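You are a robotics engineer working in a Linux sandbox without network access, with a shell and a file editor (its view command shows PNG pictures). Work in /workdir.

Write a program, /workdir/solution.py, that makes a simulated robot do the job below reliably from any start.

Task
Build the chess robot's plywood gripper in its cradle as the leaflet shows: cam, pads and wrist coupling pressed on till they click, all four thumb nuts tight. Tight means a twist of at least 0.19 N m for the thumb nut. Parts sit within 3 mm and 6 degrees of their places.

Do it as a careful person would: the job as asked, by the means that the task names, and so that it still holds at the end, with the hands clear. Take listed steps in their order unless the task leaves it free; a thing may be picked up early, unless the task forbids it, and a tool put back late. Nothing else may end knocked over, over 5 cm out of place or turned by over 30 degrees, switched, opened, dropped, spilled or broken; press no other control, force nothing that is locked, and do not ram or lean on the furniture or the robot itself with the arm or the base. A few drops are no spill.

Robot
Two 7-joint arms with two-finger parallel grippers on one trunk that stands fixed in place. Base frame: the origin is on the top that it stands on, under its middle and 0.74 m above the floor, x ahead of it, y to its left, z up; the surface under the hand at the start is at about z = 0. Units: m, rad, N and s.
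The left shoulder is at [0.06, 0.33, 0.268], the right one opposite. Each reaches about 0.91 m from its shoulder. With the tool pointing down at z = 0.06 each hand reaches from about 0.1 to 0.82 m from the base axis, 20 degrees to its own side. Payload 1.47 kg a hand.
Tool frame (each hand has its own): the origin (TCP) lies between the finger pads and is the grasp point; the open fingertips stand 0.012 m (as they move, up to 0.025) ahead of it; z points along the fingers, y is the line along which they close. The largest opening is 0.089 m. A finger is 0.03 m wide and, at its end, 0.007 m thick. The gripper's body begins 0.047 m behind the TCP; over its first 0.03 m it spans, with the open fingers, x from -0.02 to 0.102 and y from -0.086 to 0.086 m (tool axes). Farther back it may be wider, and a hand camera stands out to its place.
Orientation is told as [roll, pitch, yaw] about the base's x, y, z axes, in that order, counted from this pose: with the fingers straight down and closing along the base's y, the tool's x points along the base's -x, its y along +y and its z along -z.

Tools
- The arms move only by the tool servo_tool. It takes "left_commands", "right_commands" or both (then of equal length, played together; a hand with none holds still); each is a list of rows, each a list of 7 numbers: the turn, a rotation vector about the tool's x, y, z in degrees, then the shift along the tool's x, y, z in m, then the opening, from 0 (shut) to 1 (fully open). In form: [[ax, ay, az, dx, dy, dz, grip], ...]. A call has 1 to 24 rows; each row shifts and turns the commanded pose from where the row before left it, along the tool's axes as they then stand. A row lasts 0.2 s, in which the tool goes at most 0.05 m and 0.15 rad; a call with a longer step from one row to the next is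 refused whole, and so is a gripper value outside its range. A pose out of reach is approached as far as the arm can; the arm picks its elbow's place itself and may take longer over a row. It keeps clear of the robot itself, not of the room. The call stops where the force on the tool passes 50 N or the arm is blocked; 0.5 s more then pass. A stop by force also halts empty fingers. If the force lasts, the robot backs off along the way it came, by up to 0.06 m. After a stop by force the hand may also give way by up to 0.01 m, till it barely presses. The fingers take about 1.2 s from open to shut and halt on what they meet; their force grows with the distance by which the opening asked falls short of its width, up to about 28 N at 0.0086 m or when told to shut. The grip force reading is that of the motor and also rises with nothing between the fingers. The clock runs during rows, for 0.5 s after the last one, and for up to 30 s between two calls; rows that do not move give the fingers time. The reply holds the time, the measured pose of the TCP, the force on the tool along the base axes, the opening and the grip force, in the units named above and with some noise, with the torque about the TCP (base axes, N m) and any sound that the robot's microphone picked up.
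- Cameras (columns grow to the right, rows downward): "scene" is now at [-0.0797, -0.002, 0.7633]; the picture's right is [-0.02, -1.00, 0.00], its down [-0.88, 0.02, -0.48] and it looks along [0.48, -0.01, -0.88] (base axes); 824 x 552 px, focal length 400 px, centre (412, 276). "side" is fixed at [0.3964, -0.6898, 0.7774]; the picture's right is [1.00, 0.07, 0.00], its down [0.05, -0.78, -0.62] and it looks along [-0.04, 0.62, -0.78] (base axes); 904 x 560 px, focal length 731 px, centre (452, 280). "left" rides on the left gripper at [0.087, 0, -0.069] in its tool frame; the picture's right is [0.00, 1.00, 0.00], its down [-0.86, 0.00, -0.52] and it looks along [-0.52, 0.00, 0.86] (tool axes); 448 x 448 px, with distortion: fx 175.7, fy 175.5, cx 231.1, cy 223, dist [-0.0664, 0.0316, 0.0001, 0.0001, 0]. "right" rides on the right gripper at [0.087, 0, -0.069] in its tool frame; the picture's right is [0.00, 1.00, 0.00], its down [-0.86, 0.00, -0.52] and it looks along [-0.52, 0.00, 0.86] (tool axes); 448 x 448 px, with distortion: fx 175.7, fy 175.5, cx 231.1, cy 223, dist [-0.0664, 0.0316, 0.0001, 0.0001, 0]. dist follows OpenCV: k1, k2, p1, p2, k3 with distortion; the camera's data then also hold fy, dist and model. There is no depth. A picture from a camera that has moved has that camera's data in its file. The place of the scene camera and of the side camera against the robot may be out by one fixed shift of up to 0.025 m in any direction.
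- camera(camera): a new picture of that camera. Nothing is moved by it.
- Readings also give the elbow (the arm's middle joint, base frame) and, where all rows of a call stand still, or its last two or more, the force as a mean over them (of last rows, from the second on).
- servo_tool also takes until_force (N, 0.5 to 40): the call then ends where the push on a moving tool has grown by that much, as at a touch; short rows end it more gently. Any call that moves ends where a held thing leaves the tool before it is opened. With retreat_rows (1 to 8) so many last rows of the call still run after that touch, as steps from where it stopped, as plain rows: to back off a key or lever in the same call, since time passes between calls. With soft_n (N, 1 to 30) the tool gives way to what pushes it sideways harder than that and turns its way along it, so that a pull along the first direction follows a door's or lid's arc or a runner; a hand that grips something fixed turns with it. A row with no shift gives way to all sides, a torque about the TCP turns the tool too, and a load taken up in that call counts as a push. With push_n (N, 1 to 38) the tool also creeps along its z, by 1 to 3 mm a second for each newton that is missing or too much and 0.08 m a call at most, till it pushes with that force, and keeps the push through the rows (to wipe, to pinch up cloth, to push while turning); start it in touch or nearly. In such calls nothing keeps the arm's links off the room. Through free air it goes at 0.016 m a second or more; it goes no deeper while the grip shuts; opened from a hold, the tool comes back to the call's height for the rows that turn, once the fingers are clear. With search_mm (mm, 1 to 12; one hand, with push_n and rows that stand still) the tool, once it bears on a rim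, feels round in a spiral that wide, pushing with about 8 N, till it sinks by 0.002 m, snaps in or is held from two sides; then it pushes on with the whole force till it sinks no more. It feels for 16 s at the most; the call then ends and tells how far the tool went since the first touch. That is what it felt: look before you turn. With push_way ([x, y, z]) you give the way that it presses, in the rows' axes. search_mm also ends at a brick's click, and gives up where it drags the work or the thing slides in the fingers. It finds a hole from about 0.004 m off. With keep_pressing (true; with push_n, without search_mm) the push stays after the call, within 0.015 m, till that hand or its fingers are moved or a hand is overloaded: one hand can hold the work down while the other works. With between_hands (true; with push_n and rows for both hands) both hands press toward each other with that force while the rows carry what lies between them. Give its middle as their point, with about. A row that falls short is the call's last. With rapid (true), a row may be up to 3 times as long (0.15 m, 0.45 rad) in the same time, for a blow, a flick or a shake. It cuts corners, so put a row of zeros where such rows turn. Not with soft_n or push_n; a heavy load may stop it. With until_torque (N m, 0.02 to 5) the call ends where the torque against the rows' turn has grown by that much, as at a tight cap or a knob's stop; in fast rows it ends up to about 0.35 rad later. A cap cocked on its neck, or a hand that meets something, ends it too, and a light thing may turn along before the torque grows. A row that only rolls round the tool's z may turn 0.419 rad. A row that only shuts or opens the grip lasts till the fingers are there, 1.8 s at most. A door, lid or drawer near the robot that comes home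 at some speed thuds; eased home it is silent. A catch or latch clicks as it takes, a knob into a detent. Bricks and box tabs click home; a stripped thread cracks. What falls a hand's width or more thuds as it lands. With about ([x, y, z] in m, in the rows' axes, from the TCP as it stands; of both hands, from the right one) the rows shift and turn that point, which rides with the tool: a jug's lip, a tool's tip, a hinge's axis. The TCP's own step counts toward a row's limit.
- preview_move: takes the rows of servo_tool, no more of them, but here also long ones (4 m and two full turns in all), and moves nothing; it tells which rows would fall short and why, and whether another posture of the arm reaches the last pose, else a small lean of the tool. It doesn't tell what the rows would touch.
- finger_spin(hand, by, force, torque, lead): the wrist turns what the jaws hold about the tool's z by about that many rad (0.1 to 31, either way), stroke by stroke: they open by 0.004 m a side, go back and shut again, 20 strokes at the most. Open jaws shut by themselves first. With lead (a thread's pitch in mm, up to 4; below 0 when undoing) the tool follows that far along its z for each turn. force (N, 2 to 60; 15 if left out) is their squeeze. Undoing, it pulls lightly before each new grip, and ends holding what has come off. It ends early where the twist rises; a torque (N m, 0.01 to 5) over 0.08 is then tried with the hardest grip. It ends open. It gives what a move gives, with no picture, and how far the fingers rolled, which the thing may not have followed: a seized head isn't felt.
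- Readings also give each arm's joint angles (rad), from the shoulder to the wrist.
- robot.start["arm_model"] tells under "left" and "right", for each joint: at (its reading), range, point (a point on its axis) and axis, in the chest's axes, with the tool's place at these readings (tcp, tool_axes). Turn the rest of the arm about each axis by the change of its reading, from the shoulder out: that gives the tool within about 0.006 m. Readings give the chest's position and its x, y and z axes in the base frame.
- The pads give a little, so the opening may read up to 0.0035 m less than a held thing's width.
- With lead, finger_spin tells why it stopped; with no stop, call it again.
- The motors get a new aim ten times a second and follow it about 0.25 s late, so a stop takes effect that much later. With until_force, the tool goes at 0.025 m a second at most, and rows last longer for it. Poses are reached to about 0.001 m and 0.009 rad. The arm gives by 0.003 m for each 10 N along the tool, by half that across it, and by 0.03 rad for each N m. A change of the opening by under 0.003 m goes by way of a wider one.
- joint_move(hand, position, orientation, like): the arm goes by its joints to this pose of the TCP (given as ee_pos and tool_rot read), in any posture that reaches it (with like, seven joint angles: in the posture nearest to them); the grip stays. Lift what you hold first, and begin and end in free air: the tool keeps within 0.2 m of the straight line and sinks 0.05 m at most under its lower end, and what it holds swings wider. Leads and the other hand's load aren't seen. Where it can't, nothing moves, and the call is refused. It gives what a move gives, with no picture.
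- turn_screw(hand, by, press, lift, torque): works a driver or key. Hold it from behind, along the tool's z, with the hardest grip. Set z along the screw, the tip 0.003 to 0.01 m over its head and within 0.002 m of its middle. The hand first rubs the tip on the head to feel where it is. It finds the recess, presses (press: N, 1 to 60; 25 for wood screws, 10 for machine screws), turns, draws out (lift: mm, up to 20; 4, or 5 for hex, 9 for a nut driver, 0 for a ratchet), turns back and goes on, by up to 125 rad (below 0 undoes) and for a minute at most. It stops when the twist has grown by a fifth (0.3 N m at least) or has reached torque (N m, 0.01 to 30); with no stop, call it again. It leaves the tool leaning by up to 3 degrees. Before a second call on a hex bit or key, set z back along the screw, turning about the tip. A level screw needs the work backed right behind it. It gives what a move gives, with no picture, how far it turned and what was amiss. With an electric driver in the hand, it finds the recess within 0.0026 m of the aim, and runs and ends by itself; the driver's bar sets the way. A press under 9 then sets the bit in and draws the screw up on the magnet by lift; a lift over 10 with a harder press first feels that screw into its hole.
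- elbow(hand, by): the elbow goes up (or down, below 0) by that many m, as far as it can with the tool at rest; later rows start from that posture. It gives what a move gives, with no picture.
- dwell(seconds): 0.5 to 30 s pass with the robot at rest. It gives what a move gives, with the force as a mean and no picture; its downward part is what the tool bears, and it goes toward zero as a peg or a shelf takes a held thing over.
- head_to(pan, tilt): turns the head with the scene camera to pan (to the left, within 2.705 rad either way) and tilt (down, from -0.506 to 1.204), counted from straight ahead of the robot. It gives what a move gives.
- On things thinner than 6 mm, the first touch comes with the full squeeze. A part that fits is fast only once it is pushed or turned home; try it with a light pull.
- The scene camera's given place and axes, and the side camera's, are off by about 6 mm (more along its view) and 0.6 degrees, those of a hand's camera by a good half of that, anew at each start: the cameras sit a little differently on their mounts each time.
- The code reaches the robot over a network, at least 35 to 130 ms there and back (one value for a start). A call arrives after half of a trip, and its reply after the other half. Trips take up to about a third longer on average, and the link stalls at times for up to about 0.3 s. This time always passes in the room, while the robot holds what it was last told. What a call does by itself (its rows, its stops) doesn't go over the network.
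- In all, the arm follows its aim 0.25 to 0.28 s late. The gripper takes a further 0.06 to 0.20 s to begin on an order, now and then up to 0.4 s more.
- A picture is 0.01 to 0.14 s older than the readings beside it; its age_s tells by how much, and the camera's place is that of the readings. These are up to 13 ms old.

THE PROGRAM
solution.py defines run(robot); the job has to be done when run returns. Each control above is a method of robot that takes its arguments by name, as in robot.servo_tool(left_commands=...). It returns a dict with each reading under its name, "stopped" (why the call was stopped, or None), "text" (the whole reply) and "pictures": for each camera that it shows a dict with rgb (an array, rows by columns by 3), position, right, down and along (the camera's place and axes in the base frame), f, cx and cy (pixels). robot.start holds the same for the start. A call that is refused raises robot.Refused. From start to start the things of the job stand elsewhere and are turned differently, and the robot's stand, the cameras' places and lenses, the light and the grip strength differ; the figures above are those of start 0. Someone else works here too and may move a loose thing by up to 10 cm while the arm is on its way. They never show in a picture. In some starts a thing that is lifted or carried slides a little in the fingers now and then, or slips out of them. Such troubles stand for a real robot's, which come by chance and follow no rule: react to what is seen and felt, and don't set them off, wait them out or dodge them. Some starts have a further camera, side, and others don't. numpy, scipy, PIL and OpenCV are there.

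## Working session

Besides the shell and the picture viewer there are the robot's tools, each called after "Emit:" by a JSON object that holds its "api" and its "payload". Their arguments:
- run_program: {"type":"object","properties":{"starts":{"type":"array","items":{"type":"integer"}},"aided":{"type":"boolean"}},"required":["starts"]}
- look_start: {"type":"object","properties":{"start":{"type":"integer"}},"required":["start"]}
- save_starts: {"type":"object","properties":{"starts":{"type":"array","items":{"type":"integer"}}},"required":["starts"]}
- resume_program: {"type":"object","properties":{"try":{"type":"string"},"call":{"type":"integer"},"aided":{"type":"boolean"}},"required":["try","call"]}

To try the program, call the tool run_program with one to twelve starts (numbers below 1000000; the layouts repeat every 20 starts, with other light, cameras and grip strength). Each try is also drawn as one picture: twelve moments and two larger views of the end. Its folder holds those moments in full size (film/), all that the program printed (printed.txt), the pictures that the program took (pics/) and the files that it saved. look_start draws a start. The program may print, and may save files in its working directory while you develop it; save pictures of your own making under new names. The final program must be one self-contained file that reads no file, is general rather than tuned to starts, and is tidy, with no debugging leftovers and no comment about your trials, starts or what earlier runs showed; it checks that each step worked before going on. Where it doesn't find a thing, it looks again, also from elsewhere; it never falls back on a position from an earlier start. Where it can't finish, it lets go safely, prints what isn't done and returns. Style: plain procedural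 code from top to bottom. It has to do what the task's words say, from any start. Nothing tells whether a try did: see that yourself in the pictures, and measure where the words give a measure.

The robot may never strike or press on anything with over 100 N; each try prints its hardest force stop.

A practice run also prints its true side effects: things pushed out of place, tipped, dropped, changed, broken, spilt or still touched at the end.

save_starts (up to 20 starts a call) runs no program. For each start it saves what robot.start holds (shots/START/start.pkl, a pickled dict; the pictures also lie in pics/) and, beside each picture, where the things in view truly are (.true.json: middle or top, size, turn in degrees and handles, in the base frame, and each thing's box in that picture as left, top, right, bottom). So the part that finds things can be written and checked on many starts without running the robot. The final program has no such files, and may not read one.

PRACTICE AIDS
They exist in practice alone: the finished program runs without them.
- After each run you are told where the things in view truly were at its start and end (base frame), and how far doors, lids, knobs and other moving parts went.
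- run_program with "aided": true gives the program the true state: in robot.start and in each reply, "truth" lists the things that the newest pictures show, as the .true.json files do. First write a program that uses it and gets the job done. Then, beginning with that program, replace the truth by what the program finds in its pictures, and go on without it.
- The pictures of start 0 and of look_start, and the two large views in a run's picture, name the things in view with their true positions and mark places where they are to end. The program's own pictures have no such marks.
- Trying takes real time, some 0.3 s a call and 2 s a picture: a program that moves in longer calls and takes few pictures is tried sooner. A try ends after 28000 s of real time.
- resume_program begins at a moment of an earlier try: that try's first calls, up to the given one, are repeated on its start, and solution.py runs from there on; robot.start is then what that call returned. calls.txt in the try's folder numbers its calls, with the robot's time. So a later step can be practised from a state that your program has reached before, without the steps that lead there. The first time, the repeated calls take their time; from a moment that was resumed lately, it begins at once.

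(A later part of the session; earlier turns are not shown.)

```bash
cd /workdir/dev; cat p6_travel.py x_util.py
```

```text
# ---------------------------------------------------------------- free space and travel

TRAVEL_HEIGHT = 0.2
TABLE = make_shape([box(-300, 900, -900, 900, -90, 0)], step=0.3)
WALLS = make_shape([box(-900, 600, 570, 900, -90, 1200), box(330, 600, -900, 900, -90, 1200)], step=0.3)
TRAYS = make_shape([box(-215, 215, -700, -416, -14, 15), box(-210, 210, -700, -460, 15, 35)], step=0.01)
TRAY_RIM = make_shape([box(-212, 212, -423, -418, -14, 14)] + [box(x - 9, x + 9, -700, -418, -14, 14) for x in (-203, 3, 203)], step=0.01)
LEAFLET = make_shape([prism([(-3, 0), (131, 285), (200, 285), (200, 0)], -230, 230)], step=0.02)
TRUNK = make_shape([box(-150, 112, -45, 45, 0, 70)] + [solid for y in (330, -330) for solid in (
    disc(68, 0, 190, (60, y)), oval(78, 122, 190, 350, (60, y)))], step=0.03)


def obstacles(without=None, ground=True):
    """Shapes and poses of all that stands about but one thing, with or without table and mat."""
    fixed = [entry for name, entry in ROOM["fixed"].items() if ground or name not in ("table", "mat")]
    return fixed + ROOM["felt"] + [(SHAPES[thing["kind"]], thing["pose"]) for thing in THINGS if thing is not without]


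def is_clear(shape, pose, margin, without=None):
    return all(gap_between(shape, pose, *obstacle) >= margin for obstacle in obstacles(without))


def arm_room(hand, joints):
    """How far elbow and forearm keep off walls, leaflet and table, beyond what they need."""
    _, points, axes = forward(hand, joints)
    links = np.array([points[3] + 0.11 * axes[3], points[3] - 0.11 * axes[3], points[4]])
    gaps = [depth_outside(shape["solids"], apply(inverse(pose), links)).min()
            for shape, pose in (ROOM["fixed"]["walls"], ROOM["fixed"]["leaflet"])]
    return min(min(gaps) - 0.085, links[:, 2].min() - 0.14)


def line_between(start, end):
    count = int(np.linalg.norm(end[:3, 3] - start[:3, 3]) / 0.06) + 1
    vector = turn_of(start[:3, :3].T @ end[:3, :3])
    return [frame(start[:3, 3] + share * (end[:3, 3] - start[:3, 3]), start[:3, :3] @ turn(share * vector))
            for share in np.arange(1, count + 1) / count]


def posture(hand, poses):
    """Joint angles at the first pose from which the arm passes through the others with room, or None."""
    line = [poses[0]] + [pose for pair in zip(poses, poses[1:]) for pose in line_between(*pair)]
    for swivel in (0, 0.3, -0.3, 0.6, -0.6, 0.9, -0.9):
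        chain = [None]
        for pose in line:
            chain.append(solve_joints(hand, pose, swivel, chain[-1]))
            if chain[-1] is None or arm_room(hand, chain[-1]) < 0:
                break
        else:
            return chain[1]
    return None


def backed_off(tool, distance):
    return tool @ frame([0, 0, -distance])


def station_over(tool):
    """A pose at travel height, well off the arms' columns, from which the tool is reached in a line."""
    station = raised(tool, max(0, TRAVEL_HEIGHT - tool[2, 3]))
    for hand in HANDS:
        outward = (station[:3, 3] - shoulder(hand)) * [1, 1, 0]
        station = shifted(station, unit(outward) * max(0, 0.25 - np.linalg.norm(outward)))
    return station


def path_room(hand, corners):
    """The least room of arm and hand along straight joint moves, beyond what they need."""
    moving, least = [(hand_at(reading(hand, "opening")), frame())], 1.0
    if ARM["held"] and ARM["held"]["hand"] == hand:
        moving.append((SHAPES[ARM["held"]["thing"]["kind"]], ARM["held"]["in tool"]))
    for start, end in zip(corners, corners[1:]):
        for share in np.linspace(0, 1, int(np.abs(end - start).max() / 0.25) + 3)[1:-1]:
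            joints = start + share * (end - start)
            tool = forward(hand, joints)[0]
            gaps = [gap_between(shape, tool @ offset, *ROOM["fixed"][name])
                    for shape, offset in moving for name in ("walls", "leaflet", "trunk")]
            least = min(least, arm_room(hand, joints), min(gaps) - 0.01, tool[2, 3] - TRAVEL_HEIGHT + 0.035)
    return least


def joint_line(hand, goal, target):
    """Goes to the goal's joint angles in pieces so short that the arm keeps to the straight joint path."""
    start = reading(hand, "joint angles")
    upright = min(start[3], goal[3]) < 1.6 and min(start[1], goal[1]) < -0.7
    count = int(np.abs(goal - start)[:6].max() / (0.35 if upright else 1.0)) + 1
    for piece in range(1, count + 1):
        joints = start + (goal - start) * piece / count
        move_joints(hand, target if piece == count and target is not None else forward(hand, joints)[0], joints)


def travel(hand, goal, target=None):
    """Takes the arm to these joint angles, directly or by way of a high pose over the middle."""
    middle = frame([0.34, SIDE[hand] * 0.16, 0.33], tool_axes(0))
    hub = solve_joints(hand, middle @ frame(axes=spin(SIDE[hand] * 2.5)), 0)
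    here = reading(hand, "joint angles")
    routes = [[goal], [np.r_[hub[:6], (here[6] + goal[6]) / 2], goal],
              [np.r_[hub[:6], here[6]], np.r_[hub[:6], goal[6]], goal]]
    if path_room(hand, [here, goal]) < 0:
        routes.sort(key=lambda route: -min(path_room(hand, [here, *route]), 0))
    for route in routes:
        try:
            for joints in route:
                joint_line(hand, joints, target if joints is goal else None)
            return
        except ARM["robot"].Refused:
            continue
    raise Trouble(f"the {hand} arm finds no way")


def rise(hand):
    """Lifts the tool to travel height."""
    for _ in range(3):
        station = station_over(tool_pose(hand))
        if gap(station, tool_pose(hand)) < 5 * MM or move(hand, station):
            return
        check_hold()
    raise Trouble(f"the {hand} hand is stuck")


def stow(hand):
    """Raises an arm over its own column, out of the other's way."""
    if hand in ARM["at work"]:
        postures = [np.array([outward, -0.9, 0, 1.4, 0, 1.5, 0]) for outward in (0, -0.15, -0.3)]
        goal = max(postures, key=lambda joints: min(arm_room(hand, joints), 0))
        rise(hand)
        for _ in range(2):
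            if np.abs(reading(hand, "joint angles") - goal).max() > 0.2:
                travel(hand, goal)
        ARM["at work"].remove(hand)


def go_to(hand, tool, then=(), opening=None):
    """Brings the tool to a pose from above, in a posture that also suits the poses that follow."""
    station = station_over(tool)
    joints = posture(hand, [station, tool, *then])
    if joints is None:
        raise Trouble(f"the {hand} arm does not reach")
    stow(HANDS[1 - HANDS.index(hand)])
    ARM["at work"].add(hand)
    rise(hand)
    if opening is not None and abs(opening - ARM["grip"][hand] * WIDEST) > MM:
        set_opening(hand, opening)
    travel(hand, joints, station)
    if not np.allclose(station, tool):
        move(hand, tool, rest=1)
    check_hold()
    if gap(tool_pose(hand), tool) > 6 * MM:
        raise Trouble(f"the {hand} hand fell short")


def can_go(hand, tool, opening, margin=0.01, then=()):
    shape = hand_at(opening)
    poses = [station_over(tool), tool]
    return posture(hand, [*poses, *then]) is not None and all(is_clear(shape, pose, margin) for pose in poses)


def viewpoint(target, distance, yaw, lean, row):
    """The tool pose that shows the target in the middle column of the picture, at this row."""
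    axes = tool_axes(yaw, lean)
    angle = np.radians(31.15) - np.arctan((223 - row) / 175.5)
    return frame(target - axes @ (CAMERA + distance * np.array([-np.sin(angle), 0, np.cos(angle)])), axes)


def views_from(hand, tools):
    """Pictures from these poses, each drawn toward the middle as far as need be."""
    views = []
    for tool in tools:
        inward = np.array([0.38, 0, 0.25]) - tool[:3, 3]
        for nearer in (shifted(tool, inward * share) for share in (0, 0.06, 0.12, 0.2, 0.3)):
            if can_go(hand, nearer, WIDEST):
                go_to(hand, nearer, opening=WIDEST)
                views.append(take_view(hand))
                break
    return views


def place_room(base):
    """Sets the zones to keep off about the base plate's pose."""
    ROOM["base"] = base
    THINGS[:] = [{"kind": "plate", "pose": base, "seat": base, "step": 0, "sure": 1.0}]
    ROOM["fixed"].update(table=(TABLE, frame()), mat=(MAT, base), cradle=(CRADLE, base), trays=(TRAYS, base),
                         trunk=(TRUNK, frame()), walls=(WALLS, base))


def place_leaflet(foot):
    ROOM["fixed"]["leaflet"] = (LEAFLET, foot @ frame(axes=turn([np.pi / 2, 0, 0])))


def survey_views(hand, shift=0.0):
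    """Pictures of this hand's half of the table, from both sides."""
    side, base = SIDE[hand], ROOM["base"]
    spots = [(30, 110, 90), (30, 240, 90), (30, 370, 90), (-120, 370, 90), (-140, 240, 90), (-150, 110, 90),
             (-120, 190, 10), (-100, 330, 35), (20, 360, 180), (-130, 120, 180), (-150, 90, -90), (-110, 330, -90),
             (30, 330, -90)]
    return views_from(hand, [frame(apply(base, [x * MM + shift, (side * y + 15) * MM + shift, 0.165]),
                                   tool_axes(np.radians(side * yaw), 0.1)) for x, y, yaw in spots])


def calibration_views(hand):
    target = apply(ROOM["base"], [-0.01, 0, 0.026])
    return views_from(hand, [viewpoint(target, 0.22, np.radians(SIDE[hand] * yaw), np.radians(lean), row)
                             for yaw, lean, row in ((10, -10, 120), (270, -25, 170), (180, 5, 110), (90, -35, 150))])


def find_mat():
    """Looks down from high up, keeping well off the wall, till the mat with the cradle is found."""
    ROOM["fixed"].update(trunk=(TRUNK, frame()), walls=(WALLS, frame([0.4, -0.09, 0])))
    place_leaflet(frame([0.5, 0, 0]))
    views = []
    for x, height in ((0.38, 0.33), (0.32, 0.4), (0.44, 0.4)):
        views += views_from("right", [frame([x, y, height], tool_axes(-0.3)) for y in (-0.14, 0.1)])
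        base = find_base(views)
        if base is not None:
            return base
    raise Trouble("the mat with the cradle is not to be seen")


import pickle
np.set_printoptions(precision=4,suppress=True,linewidth=200)
LAST={'n':0}
def begin(robot):
    if 'arm_model' not in robot.start: print('no arm model');robot.start['arm_model']=pickle.load(open('/workdir/shots/0/start.pkl','rb'))['arm_model']
    ARM['robot']=robot;note(robot.start)
    for h in HANDS: ARM['grip'][h]=float(np.clip(reading(h,'opening')/0.0885,0,1))
def take_view(hand):
    time.sleep(0.3)
    r=ARM['robot'].camera(camera=hand)
    LAST['r']=r;LAST['n']+=1
    r['state']={k:v for k,v in ARM['reading'].items() if k not in('pictures','truth')}
    pickle.dump(r,open('v%03d.pkl'%LAST['n'],'wb'))
    v=make_view(hand,r['pictures'][hand],tool_pose(hand),float(reading(hand,'opening')));v['n']=LAST['n']
    return v
def extra():
    t=ARM['reading']['text'].split('\n')
    return [l.replace('; the commanded pose is now the measured one','') for l in t if not l.startswith(('left_','right_','chest','head pan','clock','stops so','left joints','right joints'))]
def st(h,tag=''):
    print(tag,'t',ARM['reading']['clock'],'F',reading(h,'contact_force'),'M',reading(h,'moment'),'op',reading(h,'opening'),'gf',reading(h,'grip_force'),extra())
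def pp(T): return np.r_[T[:3,3]*1000,np.degrees(turn_of(T[:3,:3]))].round(1)
_joint_line=joint_line
def joint_line(hand,goal,target):
    try: _joint_line(hand,goal,target)
    except ARM['robot'].Refused as e: print('REFUSED',hand,goal,e);raise
    d=np.abs(reading(hand,'joint angles')-goal).max()
    if d>0.2: print('LIKE MISSED',hand,goal,reading(hand,'joint angles'))
_LOGF=open('log.txt','a',buffering=1)
def LOG(*a): print('%6.1f %4.0f'%(ARM['reading']['clock'],time.process_time()),*a,file=_LOGF)
def DEBUG(*a): pass
_print=print
def print(*a,**k):
    _print(*a,**k)
    if 'file' not in k: LOG('PRINT',*a)
def truths(word):
    T=LAST['r'].get('truth') or []
    return [(t['name'],np.round(np.array(t['centre'])*1000,1).tolist(),t.get('yaw'),t.get('tilt')) for t in T if word.split()[-1] in t['name']]
_note=note
def note(reply):
    LAST['calls']=LAST.get('calls',0)+1
    _note(reply)
    if reply.get('stopped') and 'as much as was asked' not in reply['stopped'] or 'heard' in reply['text'] or 'out of reach' in reply['text']: LOG('  !',extra())
    return reply
def dump_state(tag):
    pickle.dump(dict(THINGS=THINGS,ROOM={k:v for k,v in ROOM.items()},MOUNT=MOUNT,ARM={k:v for k,v in ARM.items() if k not in('robot','reading')},start=ARM['robot'].start if 'arm_model' in ARM['robot'].start else None,n=LAST['n']),open('state_%s.pk'%tag,'wb'))
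_work_on=work_on
def work_on(step,mishaps):
    LAST['round']=LAST.get('round',0)+1
    LOG('==== step',step,STEPS[step][0],'round',LAST['round'],'calls',LAST['calls']+LAST['n']-1)
    dump_state('%03d'%LAST['round'])
    _work_on(step,mishaps)
_run=run
def run(robot):
    try: _run(robot)
    except BaseException:
        import traceback;LOG(traceback.format_exc());raise
    LOG('END')
_get_bearings=get_bearings
def get_bearings():
    _get_bearings();LOG('base',pp(ROOM['base']),'truth',truths('plate'),{k:missing(k) for k in SHAPES if missing(k)})
_assemble=assemble
def assemble():
    import os
    _assemble()
_w2=work_on
def work_on(step,mishaps):
    import os
    if os.path.exists('/workdir/dev/STOP') or ARM['reading']['clock']>3300: raise SystemError('dev stop')
    _w2(step,mishaps)
```

```bash
cd /workdir/dev; cat p7_find.py
```

```text
# ---------------------------------------------------------------- finding the parts

VOXEL = 3 * MM
FLAT = np.array([3 * MM, 3 * MM, 0.1 * MM, 1e-5, 1e-5, 0.1])  # how freely a fit may shift and turn a pose
FREE = np.array([3 * MM, 3 * MM, 2 * MM, 0.2, 0.2, 0.2])
ON_SIDE, ON_END, OVER = turn([np.pi / 2, 0, 0]), turn([0, np.pi / 2, 0]), turn([np.pi, 0, 0])
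RESTS = {  # the ways in which each kind can lie on a flat surface, besides upright
    "servo": [ON_SIDE, ON_SIDE.T, ON_END, ON_END.T], "bush": [ON_SIDE], "collar": [ON_SIDE], "pad": [ON_SIDE],
    "spacer": [ON_SIDE], "nut": [ON_SIDE, OVER], "coupling": [ON_SIDE],
}
PALE = ("white", "grey")
FAMILIES = {("orange",): ["coupling"], ("red",): ["pad"], ("blue",): ["servo"], ("brass",): ["bush"],
            ("wood",): ["cover", "left finger", "right finger", "bush"], PALE: ["cam", "spacer", "nut", "collar", "servo"]}
TINTS = {kind: colours for colours, kinds in FAMILIES.items() for kind in kinds}
TINTS.update(servo=("blue", *PALE), nut=("grey",), collar=("grey",), bush=("brass", "wood"), plate=("wood",))
CLICKING = ("cam", "pad", "coupling")
REVERSIBLE = ("cam", "collar", "pad", "spacer", "coupling")
ROUND = ("bush", "collar", "pad", "spacer", "nut", "coupling")
LABEL = grid((0.002, -0.004, 0.025), (0.014, 0.004, 0.025), 0.004)
COUNT = {"bush": 2, "collar": 2, "pad": 2, "spacer": 4, "nut": 4}


@functools.cache
def inner_points(kind):
    """Points spread through a part, and the number of voxels that it fills."""
    corners = SHAPES[kind]["corners"]
    points = np.random.default_rng(0).uniform(corners.min(0), corners.max(0), (4000, 3))
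    points = points[depth_outside(SHAPES[kind]["solids"], points) < 0]
    return points, len(points) / 4000 * np.prod(np.ptp(corners, axis=0) / VOXEL)


def top_points(kind, pose):
    """Points of a part's upper surface, away from its rims and holes."""
    shape, points = SHAPES[kind], inner_points(kind)[0]
    points = points[(depth_outside(shape["solids"], points) < -1.2 * MM) & (depth_outside(shape["marks"], points) > MM)]
    points = points + 1.5 * MM * pose[2, :3]
    return apply(pose, points[depth_outside(shape["solids"], points + MM * pose[2, :3]) > 0][:100])


def placed(points, axes, positions):
    return points @ np.swapaxes(axes, -1, -2) + positions[..., None, :]


def resting(kind, axes, positions):
    """The positions raised or lowered till the part touches mat or table."""
    rim = SHAPES[kind]["point"][~SHAPES[kind]["outline_only"]]
    rim = placed(rim[::len(rim) // 140 * 2 + 1], axes, positions)
    return positions + UP * (floor_height(rim) - rim[..., 2]).max(-1)[..., None]


def middle_of(thing):
    return apply(thing["pose"], SHAPES[thing["kind"]]["middle"])


def is_upright(thing):
    return tilt_of(thing["pose"]) < np.radians(3)


def best_filling(kind, rest, seed, volume, corner, upright=None):
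    """The pose that best fills the volume about the seed, and its worth; given an upright guess, a leaning pose."""
    random = np.random.default_rng(0)
    shape, points, size_in_voxels = SHAPES[kind], inner_points(kind)[0][:130], inner_points(kind)[1]
    count = 1500 if "finger" in kind or upright is not None else 400
    axes = Rotation.from_rotvec(np.outer(random.uniform(-np.pi, np.pi, count), UP)).as_matrix() @ rest
    positions = seed - placed(points[random.integers(len(points), size=(count, 1))], axes, np.zeros(3))[:, 0]
    if upright is not None:
        axes[::2], positions[::2] = upright[:3, :3], upright[:3, 3]
        middles = positions + axes @ shape["middle"]
        axes = axes @ Rotation.from_rotvec(random.normal(0, [0.6, 0.2 if "finger" in kind else 0.6, 0], (count, 3))).as_matrix()
        positions = middles - axes @ shape["middle"]
    for size in (8, 6, 4, 3, 2, 1.5, 1, 0):
        positions = resting(kind, axes, positions)
        cells = np.rint((placed(points, axes, positions) - corner) / VOXEL).astype(int)
        worth = size_in_voxels * volume.take(np.ravel_multi_index(cells.T, volume.shape, mode="clip")).mean(0)
        parents = np.repeat(np.argsort(-worth)[:20], 12)
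        noise = random.normal(0, size * MM / 2, (len(parents), 6)) * (np.arange(len(parents)) % 12 > 0)[:, None]
        middles = (positions + axes @ shape["middle"])[parents] + noise[:, :3]
        turns = noise[:, 3:] / shape["radius"] * (UP if upright is None else 1)
        axes = Rotation.from_rotvec(turns).as_matrix() @ axes[parents]
        positions = middles - axes @ shape["middle"]
    return frame(positions[0], axes[0]), worth.max()


def best_views(views, point, count=7):
    """The nearest views that show the point."""
    showing = [view for view in views if clear_pixels(view, project(view, point))]
    return sorted(showing, key=lambda view: np.linalg.norm(view["told"][:3, 3] - point))[:count]


def blockers_near(point, without=None):
    near = [(SHAPES[t["kind"]]["solids"], t["pose"]) for t in THINGS
            if t is not without and np.linalg.norm(middle_of(t) - point) < SHAPES[t["kind"]]["radius"] + 0.1]
    return [(CRADLE["solids"], ROOM["base"]), *near]


def turned_over(kind, pose):
    return pose @ frame(SHAPES[kind]["middle"], OVER) @ frame(-SHAPES[kind]["middle"])


def head_toward(thing, way):
    """Takes that end of a part with like ends for its top which points more this way."""
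    if thing["kind"] in REVERSIBLE and thing["pose"][:3, 2] @ way < 0:
        thing["pose"] = turned_over(thing["kind"], thing["pose"])


def look_alikes(kind, pose, leaning, views):
    """Poses that fill much the same space; the servo's are told apart by its label."""
    if kind == "servo":
        turns = [turn([roll * np.pi / 2, 0, 0]) @ spin(yaw) for roll in range(4 if leaning else 1) for yaw in (0, np.pi)]
        poses = [pose @ frame([0, 0, 12 * MM], axes) @ frame([0, 0, -12 * MM]) for axes in turns]
        return [max(poses, key=lambda alike: np.mean([share_of(colours, views, apply(alike, LABEL))
                                                      for colours in (PALE, ["white"])]))]
    if kind in ("nut", "bush") and (leaning or abs(pose[2, 2]) < 0.5):
        return [pose, turned_over(kind, pose)]
    return [turned_over(kind, pose) if kind in REVERSIBLE and pose[2, 2] < 0 else pose]


def levelled(kind, pose):
    """A nearly upright pose set square on its floor."""
    floors = floor_height(apply(pose, SHAPES[kind]["corners"]))
    axes = ROOM["base"][:3, :3] if kind in ROUND else aligning(pose[:3, 2], UP) @ pose[:3, :3]
    position = apply(pose, SHAPES[kind]["middle"]) - axes @ SHAPES[kind]["middle"]
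    return frame([*position[:2], floors[np.argmin(np.abs(floors - pose[2, 3]))]], axes)


def certainty(kind, pose, views, blockers):
    """How well edges and colour bear a pose out.  A spacer mirrors the ground, so lying it shows mainly by colour."""
    edges = agreement(SHAPES[kind], pose, views, blockers)
    top = top_points(kind, pose)
    tint = share_of(TINTS[kind], views, top).mean() / max(0.4, share_of(COLOURS, views, top).mean())
    floating = abs(resting(kind, pose[:3, :3], pose[:3, 3])[2] - pose[2, 3])
    if kind == "spacer" and tilt_of(pose) > 0.5:
        edges, tint = edges + 0.2, 1.8 * tint - 0.85
    inside = apply(pose, inner_points(kind)[0][:60])
    if np.mean(floor_height(inside) > MAT_TOP) > 0.7:
        return 0.0
    overlap = max(np.mean(depth_outside(solids, apply(inverse(other), inside)) < 0) for solids, other in blockers)
    return edges * np.clip((tint - 0.35) / 0.35, 0, 1) - 0.02 * max(0, floating / MM - 1.5) - overlap


def polished(thing, rivals, views, blockers):
    """The thing in the best pose that fits lead to from leaning poses near its own and its rivals'."""
    random, kind = np.random.default_rng(0), thing["kind"]
    middle = SHAPES[kind]["middle"]
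    for number in range(50):
        start = thing if number % 2 else rivals[number // 2 % len(rivals)]
        axes = start["pose"][:3, :3] @ turn(random.normal(0, [0.35, 0.1, 0.05] if "finger" in kind else 0.3, 3))
        position = resting(kind, axes, middle_of(start) - axes @ middle + random.normal(0, 1.5 * MM, 3))
        pose = random.choice(look_alikes(kind, frame(position, axes), True, views))
        pose = fit(SHAPES[kind], pose, views, FREE, (5, 4, 3, 2, 1.5, 1.5), blockers)
        sure = certainty(kind, pose, views, blockers)
        if sure > thing["sure"] + (0.01 if thing["leaning"] else 0.06):
            thing = {**thing, "pose": pose, "sure": sure, "leaning": True}
        if number > 14 and thing["sure"] > 0.48:
            break
    return thing


def identify(kinds, seed, views):
    """The part and pose that best explain the pictures about a seed, or None."""
    reach = 0.15 if TINTS[kinds[0]] == ("wood",) else 0.05
    corner = np.array([*(seed[:2] - reach), VOXEL / 2])
    shares = votes(best_views(views, seed, 10), grid(corner, [*(seed[:2] + reach), 0.07], VOXEL))
    views, blockers = best_views(views, seed), blockers_near(seed)
    guesses = []
    for kind in kinds:
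        volume = np.minimum(2 * sum(shares[COLOURS.index(colour)] for colour in TINTS[kind]) - shares.sum(0), 0.7)
        fillings = [best_filling(kind, rest, seed, volume, corner) for rest in [np.eye(3), *RESTS.get(kind, [])]]
        fillings.append(best_filling(kind, np.eye(3), seed, volume, corner, fillings[0][0]))
        for number, (pose, worth) in enumerate(fillings):
            leaning = number == len(fillings) - 1
            guesses += [(kind, alike, leaning, worth) for alike in look_alikes(kind, pose, leaning, views)]
    most = max(1.0, *(guess[3] for guess in guesses))
    guesses = [guess for guess in guesses if guess[3] > min(0.5 * most, 0.3 * inner_points(guess[0])[1])]
    if "spacer" in kinds and seed[2] - floor_height(seed) > 0.035:
        guesses.append(("spacer", frame([*seed[:2], floor_height(seed)]), False, most))
    found = []
    for kind, pose, leaning, worth in guesses:
        reaches = (9, 7, 4, 3, 2, 1.5) if kind == "cover" else (4, 3, 2, 1.5, 1.5)
        pose = fit(SHAPES[kind], pose, views, FREE if leaning else FLAT, reaches, blockers)
        sure = certainty(kind, pose, views, blockers)
        found.append((sure + 0.2 * worth / most - 0.05 * leaning, worth / inner_points(kind)[1],
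                      {"kind": kind, "pose": pose, "sure": sure, "leaning": leaning}))
    DEBUG(seed, found, most)
    _, filled, thing = max(found, key=lambda entry: entry[0], default=(0, 0, None))
    if filled > 0.25 and 0.1 < thing["sure"] < 0.56:
        thing = polished(thing, [rival for *_, rival in found if rival["kind"] == thing["kind"]], views, blockers)
    if thing and is_upright(thing):
        thing["pose"] = fit(SHAPES[thing["kind"]], levelled(thing["kind"], thing["pose"]), views, FLAT, (2, 1.5), blockers)
    return thing


def missing(kind, sure=0.0):
    return COUNT.get(kind, 1) - sum(thing["kind"] == kind and thing["sure"] >= sure for thing in THINGS)


def explain_thing(views, thing):
    explain(views, SHAPES[thing["kind"]], thing["pose"], [*TINTS[thing["kind"]], *PALE])


def is_taken(point):
    return any(depth_outside(shape["solids"], apply(inverse(pose), point)) < 2 * MM for shape, pose in obstacles())


def find_seeds(views, low, high):
    """For each family of colours, the spots over the table that most views show in it, the clearest first."""
    step = 4 * MM
    layer = grid([*low, 2 * MM], [*high, 2 * MM], step)[:, :, 0]
    levels = [layer + UP * step * level for level in range(18)]
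    shares = np.stack([votes(views, points) * (points[..., 2] > floor_height(points)) for points in levels], -1)
    seeds = {}
    for colours in FAMILIES:
        share = sum(shares[COLOURS.index(colour)] for colour in colours)
        strength = ndimage.gaussian_filter(share, 1.3 if colours == ("wood",) else 0.8)
        peaks = np.argwhere((strength > 0.33) & (strength == ndimage.maximum_filter(strength, 5)))
        seeds[colours] = layer[0, 0] + step * peaks[np.argsort(-strength[tuple(peaks.T)])]
    return seeds


def is_borne_out(thing, views):
    """False where a loose thing is in doubt, or where views near it do not show it."""
    middle = middle_of(thing)
    near = [view for view in best_views(views, middle) if np.linalg.norm(view["told"][:3, 3] - middle) < 0.24]
    return "step" in thing or thing["sure"] > 0 and (
        len(near) < 3 or certainty(thing["kind"], thing["pose"], near, blockers_near(middle, thing)) > 0.25)


def off_the_mat(point):
    """The way from the mat to a point beside it, which is the way in which things topple from its edge."""
    local = apply(inverse(ROOM["base"]), point)
    return ROOM["base"][:3, :3] @ unit(local - np.clip(local, [-0.19, -0.37, -1], [0.09, 0.37, 1]))


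def find_parts(views, centre=None):
    """Brings the known things up to date with the views, about one point or all over the table."""
    low, high = ROOM["base"][:2, 3] + [[-0.31, -0.424], [0.23, 0.48]]
    if centre is not None:
        low, high = np.maximum(low, centre[:2] - 0.13), np.minimum(high, centre[:2] + 0.13)
    sort_colours(views)
    THINGS[:] = [thing for thing in THINGS if is_borne_out(thing, views)]
    explain(views, CRADLE, ROOM["base"], ["wood", *PALE])
    explain(views, TRAY_RIM, ROOM["base"], PALE)
    explain(views, TRAYS, ROOM["base"], ["orange", "red", "brass", "blue", "wood"])
    for name in ("leaflet", "trunk"):
        explain(views, *ROOM["fixed"][name], COLOURS[1:])
    for thing in THINGS:
        explain_thing(views, thing)
    for colours, seeds in find_seeds(views, low, high).items():
        for seed in seeds[:60]:
            kinds = [kind for kind in FAMILIES[colours] if missing(kind, 0.45 if kind == "servo" else 0.6) > 0]
            if kinds and not is_taken(seed) and share_of(colours, views, seed) > 0.4:
                thing = identify(kinds, seed, views)
                if thing and thing["sure"] > 0.3:
                    thing["close"] = centre is not None and np.linalg.norm(middle_of(thing) - centre) < 0.05
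                    head_toward(thing, UP + off_the_mat(middle_of(thing)))
                    THINGS.append(thing)
                    LOG("found", thing["kind"], pp(thing["pose"]), "tilt", round(np.degrees(tilt_of(thing["pose"]))), round(thing["sure"], 2))
                    explain_thing(views, thing)
    THINGS.sort(key=lambda thing: -thing["sure"])
    for number in reversed(range(len(THINGS))):
        if missing(THINGS[number]["kind"]) < 0:
            DEBUG(None, [THINGS[number]], 0)
            del THINGS[number]


def views_round(target, distance):
    tools = [viewpoint(target, distance, np.radians(yaw), np.radians(lean), row)
             for yaw, lean, row in ((0, -12, 200), (75, -12, 200), (145, 0, 130), (215, -12, 200), (290, -12, 200))]
    return views_from(max(hands_in_turn(), key=lambda hand: sum(can_go(hand, tool, WIDEST) for tool in tools)), tools)


def look_round(thing):
    """Finds a loose thing anew, there or nearby, in close views from all sides."""
    target = np.clip(middle_of(thing), [0.1, -0.6, 0.02], [0.7, 0.6, 0.03])
    views = views_round(target, 0.19)
    thing["sure"] = 0
    LOG("look round", thing["kind"], target, [view.get("n") for view in views])
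    find_parts(views, target)
    for other in THINGS:
        if other["kind"] == thing["kind"] and gap_xy(other["pose"], thing["pose"]) < 0.03 and "step" not in other:
            head_toward(other, thing["pose"][:3, 2] + (0 if thing["kind"] in CLICKING else UP))


def search_table(shift):
    find_parts([view for hand in hands_in_turn() for view in survey_views(hand, shift)])


def refit(thing, views, spread, offsets=(np.eye(4),)):
    """Fits a known thing again from its pose and from these offsets to it; tells how well the best fit agrees."""
    shape, blockers = SHAPES[thing["kind"]], blockers_near(middle_of(thing), thing)
    poses = [fit(shape, thing["pose"] @ offset, views, spread, blockers=blockers) for offset in offsets]
    scores = [agreement(shape, pose, views, blockers) for pose in poses]
    LOG("refit", thing["kind"], pp(inverse(thing["pose"]) @ poses[np.argmax(scores)]), round(agreement(shape, thing["pose"], views, blockers), 2), round(max(scores), 2), views[0].get("n"))
    thing["pose"] = poses[np.argmax(scores)]
    return max(scores)
```

```bash
cd /workdir/dev; cat p8_grip.py
```

```text
# ---------------------------------------------------------------- gripping, and standing parts upright

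ALONG, ACROSS = np.eye(3)[:2]
ANY_WAY = range(0, 360, 15)
FITTING = {  # the grip with which an upright part is fitted: x and height of the fingertips, width (mm), yaws (degrees)
    "servo": (-8, 11, 20, (0, 180)), "cam": (0, 2, 28, (0, 180)), "bush": (0, 16, 20, ANY_WAY),
    "left finger": (0, 2, 34, (0, 180, 18, 162, -18, -162)), "right finger": (0, 2, 34, (0, 180, 18, 162, -18, -162)),
    "collar": (0, 2, 20, ANY_WAY), "pad": (0, 3, 18, ANY_WAY), "spacer": (0, 39.5, 14, ANY_WAY),
    "cover": (0, 9, 14, ANY_WAY), "nut": (0, 3, 26, ANY_WAY), "coupling": (0, 3, 36, ANY_WAY),
}
ALIKE_AFTER = {"servo": 360, "left finger": 360, "right finger": 360, "cam": 180, "cover": 90}  # degrees
FINGER_HOLDS = [((0, 0, z), ACROSS, 34) for z in (6, 9)] + [((x, 0, 8), axis, width) for x in (-33, 33)
                                                            for axis, width in ((ACROSS, 14), (UP, 12))]
HOLDS = {  # where else the pads can close: point (mm), axis (None for any that crosses the bore), width (mm)
    "servo": [((0, 0, 13), ACROSS, 20), ((0, 0, 13), ALONG, 40), ((8, 0, 12), UP, 24)],
    "cam": [((0, 0, 7), ACROSS, 28), ((0, 0, 7), ALONG, 44)],
    "bush": [((0, 0, z), None, 20) for z in (10, 19)],
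    "left finger": FINGER_HOLDS, "right finger": FINGER_HOLDS,
    "collar": [((0, 0, z), None, 20) for z in (3, 6)] + [((x, y, 4.5), UP, 9) for x, y in polygon(9.3, 8)],
    "pad": [((0, 0, z), None, 18) for z in (4, 10)] + [((x, y, 7), UP, 14) for x, y in polygon(7, 8)],
    "spacer": [((0, 0, z), None, 14) for z in (11, 24, 38)],
    "cover": [((0, 0, 17), None, 14)],
    "nut": [((0, 0, z), None, 26) for z in (4.7, 8, 11)] + [((x, y, 6.5), UP, 13) for x, y in polygon(4, 4)],
    "coupling": [((0, 0, z), None, 36) for z in (6, 12)],
}
SETTLES = {"spacer": (0, 0), "bush": (10, 2), "pad": (15, 3), "servo": (20, 3)}  # tilt (degrees) and drop (mm) they bear
SPARES = ((16 * MM, 3.5 * MM), (10 * MM, 2.5 * MM), (7 * MM, 1.2 * MM))  # spare opening, and room round the hand
PEGS = make_shape([box(-88, -82, -297, -117, 0, 14)] + [disc(3, 0, 6, at) for at in itertools.product((-27, 63), (-130, -220))])
WORK_ZONE = make_shape([box(-130, 75, -75, 75, 0, 80)], step=0.01)
APPROACH = 0.047


def clearance(tool, opening, without):
    """The hand's least gap to anything but one thing; the fingertips may come 2 mm nearer from above."""
    shape, pose = hand_at(opening), raised(tool, 2 * MM)
    return min(gap_between(shape, pose, *obstacle) for obstacle in obstacles(without))


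def hidden_share(thing, pose, tool):
    """How much of a part at this pose other things hide from the hand's camera."""
    points, eye = apply(pose, SHAPES[thing["kind"]]["point"][::5]), apply(tool, CAMERA)
    return np.mean(np.any([hidden(solids, apply(inverse(other), points), apply(inverse(other), eye))
                           for solids, other in blockers_near(pose[:3, 3], thing)], axis=0))


def over(tool):
    """The pose from which the open fingers slide down on both sides of a part."""
    return shifted(tool, APPROACH * unit(UP - tool[:3, 1] * tool[2, 1]))


def reaches(hand, tool, opening):
    return can_go(hand, over(tool), opening, 2 * MM, [tool])


def plan_fitting(thing, seat):
    """Hand, grip, spare opening and turned seat with which an upright part goes straight to its place, or None."""
    x, tip, width, yaws = FITTING[thing["kind"]]
    grips = {yaw: frame([x * MM, 0, tip * MM + tip_reach(width * MM)], tool_axes(np.radians(yaw))) for yaw in yaws}

    def best_yaws(pose, opening, margin):
        rooms = {yaw: clearance(pose @ grips[yaw], opening, thing) for yaw in yaws}
        return sorted((yaw for yaw in yaws if rooms[yaw] > margin), key=lambda yaw: -min(rooms[yaw] / MM, 4)
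                      + 4 * hidden_share(thing, pose, pose @ grips[yaw]) + 0.1 * (pose @ grips[yaw])[0, 0])

    @functools.cache
    def in_reach(hand, yaw, seated):
        return reaches(hand, (seat if seated else thing["pose"]) @ grips[yaw], (width + 10) * MM)

    ends = best_yaws(seat, (width + 6) * MM, MM)
    for spare, margin in SPARES:
        starts = best_yaws(thing["pose"], width * MM + spare, margin)
        for hand, end, start in itertools.product(hands_in_turn(), ends, starts):
            if (end - start) % ALIKE_AFTER.get(thing["kind"], 1) == 0 and in_reach(hand, start, False) and in_reach(hand, end, True):
                return hand, grips[start], spare, seat @ frame(axes=spin(np.radians(end - start)))
    return None


def toward(source, target, angle):
    """A unit vector turned toward another, by the angle at most."""
    vector = turn_of(aligning(source, target))
    return turn(unit(vector) * min(angle, np.linalg.norm(vector))) @ source


def closing_ways(pose, axis):
    """Pairs of an axis across the part and a direction near it along which the fingers may close."""
    if axis is None:
        level = unit(np.cross(pose[:3, 2], UP + 1e-3 * pose[:3, 0]))
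        ways = [(way, way) for way in (turn(pose[:3, 2] * np.radians(angle)) @ level for angle in range(0, 360, 15))]
    else:
        ways = [(way, toward(way, unit(way * [1, 1, 0]), angle))
                for way in (pose[:3, :3] @ axis, -pose[:3, :3] @ axis) for angle in (0, 0.35)]
    return [(way, closing) for way, closing in ways if abs(closing[2]) < 0.6]


def releases(kind, in_tool, opening, upward):
    """Ways to let a held part go so that it stands, or else gets halfway or stays as it lay: cost, upward, drop."""
    bore, options = in_tool[:3, 2], []
    tilt, drop = SETTLES.get(kind, (30, 5))
    ends = [(bore, 0), (-bore, 15)] if kind in REVERSIBLE and kind not in CLICKING else [(bore, 0)]
    goals = [(end, left, detour) for end, detour in ends for left in np.radians([0, tilt / 2, tilt])]
    if bore @ upward < -0.5:
        goals += [(side * unit(np.cross(bore, ACROSS)), 0, 20) for side in (1, -1)]
    for goal, left, detour in [*goals, (upward, 0, 40)]:
        up = toward(goal, -UP, left)
        fall = np.min(apply(in_tool, SHAPES[kind]["corners"]) @ up) - np.min(hand_at(opening)["corners"] @ up)
        fall = max(0, fall / MM + 1.5)
        if up[2] < -0.25 and fall <= drop:
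            topple = np.linalg.norm(up - goal) * (2 + SHAPES[kind]["radius"] / (5 * MM))
            options.append((detour + topple + fall / 2 + (up[0] / 0.8) ** 4 + (up[1] / 0.4) ** 2, up, fall * MM))
    return options


def odd_grips(thing):
    """All grips with a way to let go, the soundest first: cost, tool pose, width, the part in the tool, upward, drop."""
    grips, pose = [], thing["pose"]
    depths = np.array([12, 9, 7, 5, 4, 3])
    for point, axis, width in HOLDS[thing["kind"]]:
        point, width = apply(pose, np.multiply(point, MM)), width * MM
        for (way, closing), lean in itertools.product(closing_ways(pose, axis), (-32, -24, -16, 0, 16, 32)):
            down = unit(closing * closing[2] - UP)
            axes = np.stack([np.cross(closing, down), closing, down], 1) @ turn([0, np.radians(lean), 0])
            squared = frame(point, aligning(way, closing)) @ frame(-point) @ pose
            for x in (0, 2.5, -2.5, 6, -6, 9, -9, 11.5, -11.5):
                positions = point - (np.outer(depths * MM, -UP) + [x * MM, 0, tip_reach(width)]) @ axes.T
                corners = placed(hand_at(width + 10 * MM)["corners"], axes, positions)
                for number in np.flatnonzero((corners[..., 2] - floor_height(corners)).min(1) > 0.8 * MM)[:1]:
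                    tool = frame(positions[number], axes)
                    cost = (lean / 25) ** 2 + (x / 9) ** 2 + 12 / depths[number] + 3 * abs(closing[2]) + 20 * (1 - way @ closing)
                    options = releases(thing["kind"], inverse(tool) @ squared, width + 12 * MM, axes[2])
                    if options:
                        extra, up, drop = min(options, key=lambda option: option[0])
                        grips.append((cost + extra, tool, width, inverse(tool) @ squared, up, drop))
    return sorted(grips, key=lambda grip: grip[0])


def room_map(thing):
    """For the mat's points in steps of 4 mm, the distance to the next other thing, peg or rim."""
    points = grid((-0.2, -0.38, 0.004), (0.1, 0.38, 0.004), 4 * MM)[:, :, 0]
    rim = np.minimum(0.15 - np.abs(points[..., 0] + 0.05), 0.38 - np.abs(points[..., 1]))
    others = [(PEGS, ROOM["base"]), (WORK_ZONE, ROOM["base"]), *obstacles(thing, False)]
    return np.min([rim, *(depth_outside(shape["solids"], apply(inverse(pose) @ ROOM["base"], points))
                          for shape, pose in others)], axis=0)


def free_place(hand, thing, in_tool, width, up, drop, room):
    """A tool pose that puts a held part on a bare patch of the mat, or None."""
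    shape, base, options = SHAPES[thing["kind"]], ROOM["base"], []
    spots = grid((-0.17, -0.34, 0), (0.07, 0.34, 0), 0.02).reshape(-1, 3)
    for yaw in np.radians(range(0, 360, 30)):
        turned = frame(axes=spin(yaw) @ aligning(up, UP))
        points = apply(turned @ in_tool, shape["corners"])
        shift = UP * drop - [*(points.min(0) + points.max(0))[:2] / 2, points[:, 2].min()]
        cells = np.rint(((points[::3] + shift + spots[:, None])[..., :2] + [0.2, 0.38]) / (4 * MM)).astype(int)
        gaps = room.take(np.ravel_multi_index(cells.T, room.shape, mode="clip")).min(0)
        costs = 0.12 * np.linalg.norm(spots - [-0.05, SIDE[hand] * 0.2, 0], axis=1) - np.minimum(gaps, 0.04)
        options += [(costs[number], base @ shifted(turned, spots[number] + shift))
                    for number in np.argsort(costs)[:12:2] if gaps[number] > 8 * MM]
    for _, tool in sorted(options, key=lambda option: option[0]):
        if clearance(raised(tool, 4 * MM), width + 12 * MM, thing) > 5 * MM and reaches(hand, tool, width + 12 * MM):
            return tool
    return None


def plan_resettling(thing):
    """Hand, grip, width and spare opening to take a part as it lies, and how and where to set it down, or None."""
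    room, hopeless = room_map(thing), set()
    options = [(grip[0] + 4 * number, *SPARES[number], *grip[1:]) for grip in odd_grips(thing) for number in range(3)]
    for _, spare, margin, tool, width, in_tool, up, drop in sorted(options, key=lambda option: option[0])[:4000]:
        if (clearance(tool, width + spare, thing) > min(margin, 2.5 * MM)
                and gap_between(hand_at(width + spare), tool, SHAPES[thing["kind"]], thing["pose"]) > 1.5 * MM):
            for hand in hands_in_turn():
                likeness = (hand, *np.rint(tool[:3, 1:3] / 0.25).flat, *np.rint(up / 0.25))
                if likeness not in hopeless and reaches(hand, tool, width + spare):
                    place = free_place(hand, thing, in_tool, width, up, drop, room)
                    if place is not None:
                        return hand, inverse(thing["pose"]) @ tool, width, spare, in_tool, place, drop
                hopeless.add(likeness)
    return None


def shows_colour(view, thing):
    """Whether one picture shows the part's colour where its top should be."""
    sort_colours([view])
    points = top_points(thing["kind"], thing["pose"])
    pixels = np.rint(project(view, points[in_sight(view, points, blockers_near(middle_of(thing), thing))])).astype(int)
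    numbers = [COLOURS.index(colour) for colour in TINTS[thing["kind"]]]
    return len(pixels) < 4 or np.isin(view["colours"][pixels[:, 1], pixels[:, 0]], numbers).mean() > 0.3


def reach_down(hand, tool):
    """Slides the open fingers down to a pose; where they meet something, that place is kept off from then on."""
    move(hand, tool, until_force=4)
    if gap(tool_pose(hand), tool) > 3.5 * MM:
        LOG("met", pp(inverse(tool) @ tool_pose(hand)), reading(hand, "contact_force"), extra())
        half, tip = reading(hand, "opening") / MM / 2 + 4, tip_reach(reading(hand, "opening")) / MM
        ROOM["felt"].append((make_shape([box(-9, 9, y - 2, y + 2, tip, tip + 9) for y in (half, -half)]), tool_pose(hand)))
        raise Trouble("the fingers met something on their way down")


def pick(hand, thing, grip, width, spare):
    """Closes the fingers on a part, after a look that it still lies there."""
    seen = thing["pose"]
    go_to(hand, over(seen @ grip), [seen @ grip], width + spare)
    view = take_view(hand)
    thing["moved"] = True
    if is_upright(thing):
        refit(thing, [view], FLAT)
    if gap_xy(seen, thing["pose"]) > 3 * MM or not shows_colour(view, thing):
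        raise Trouble(f"the {thing['kind']} is not where it was seen")
    reach_down(hand, thing["pose"] @ grip)
    opening = set_opening(hand, 0)
    LOG("closed", opening, width, pp(inverse(thing["pose"] @ grip) @ tool_pose(hand)))
    if abs(opening - width) > 6 * MM:
        set_opening(hand, width + spare)
        raise Trouble(f"the fingers missed the {thing['kind']}")
    in_tool = inverse(grip)
    in_tool[[0, 2], 3] = (inverse(tool_pose(hand)) @ thing["pose"])[[0, 2], 3]
    ARM["held"] = {"hand": hand, "thing": thing, "width": opening, "in tool": in_tool, "lost": False,
                   "camera": inverse(view["tool"]) @ camera_pose(view)}


def lift(height=APPROACH):
    came_up = move_up(ARM["held"]["hand"], height)
    check_hold()
    if not came_up:
        raise Trouble(f"the {ARM['held']['thing']['kind']} does not come up")


def let_go(spare):
    ARM["held"]["thing"]["pose"] = held_pose()
    held, ARM["held"] = ARM["held"], None
    set_opening(held["hand"], held["width"] + spare)


def draw_back(hand):
    move(hand, over(tool_pose(hand)), rest=1)


def set_down(place, drop):
    """Lowers the held part on to the mat till it touches, and lets go."""
    hand = ARM["held"]["hand"]
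    go_to(hand, raised(place, 0.03), [place])
    move(hand, raised(place, 0 if drop else -6 * MM), until_force=3)
    LOG("set down", pp(inverse(place) @ tool_pose(hand)), extra())
    let_go(12 * MM)
    draw_back(hand)


def resettle(thing):
    """Takes a part that leans, lies or is hard to get at and stands it on a bare patch; False where no grip serves."""
    plan = plan_resettling(thing)
    if plan is None:
        return False
    hand, grip, width, spare, in_tool, place, drop = plan
    LOG("resettle", thing["kind"], hand, "part", pp(thing["pose"]), "z", thing["pose"][:3, 2], "to", (place @ in_tool)[:3, 2], "tool", pp(thing["pose"] @ grip), "in tool", pp(in_tool), "place", pp(place), "drop", drop, spare)
    pick(hand, thing, grip, width, spare)
    ARM["held"]["in tool"] = in_tool
    lift()
    set_down(place, drop)
    return True


def free_hands():
    """Sets down what a hand still holds, and lifts the hands off the work."""
    held = ARM["held"]
    if is_holding():
        lift(0.08)
        up = tool_pose(held["hand"])[2, :3]
        place = free_place(held["hand"], held["thing"], held["in tool"], held["width"], up, 0, room_map(held["thing"]))
        if place is None:
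            raise Trouble(f"there is no room to set the {held['thing']['kind']} down")
        set_down(place, 0)
    elif held:
        held["thing"]["pose"], ARM["held"] = held_pose(), None
    for hand in ARM["at work"]:
        if tool_pose(hand)[2, 3] < 0.11:
            draw_back(hand)
```

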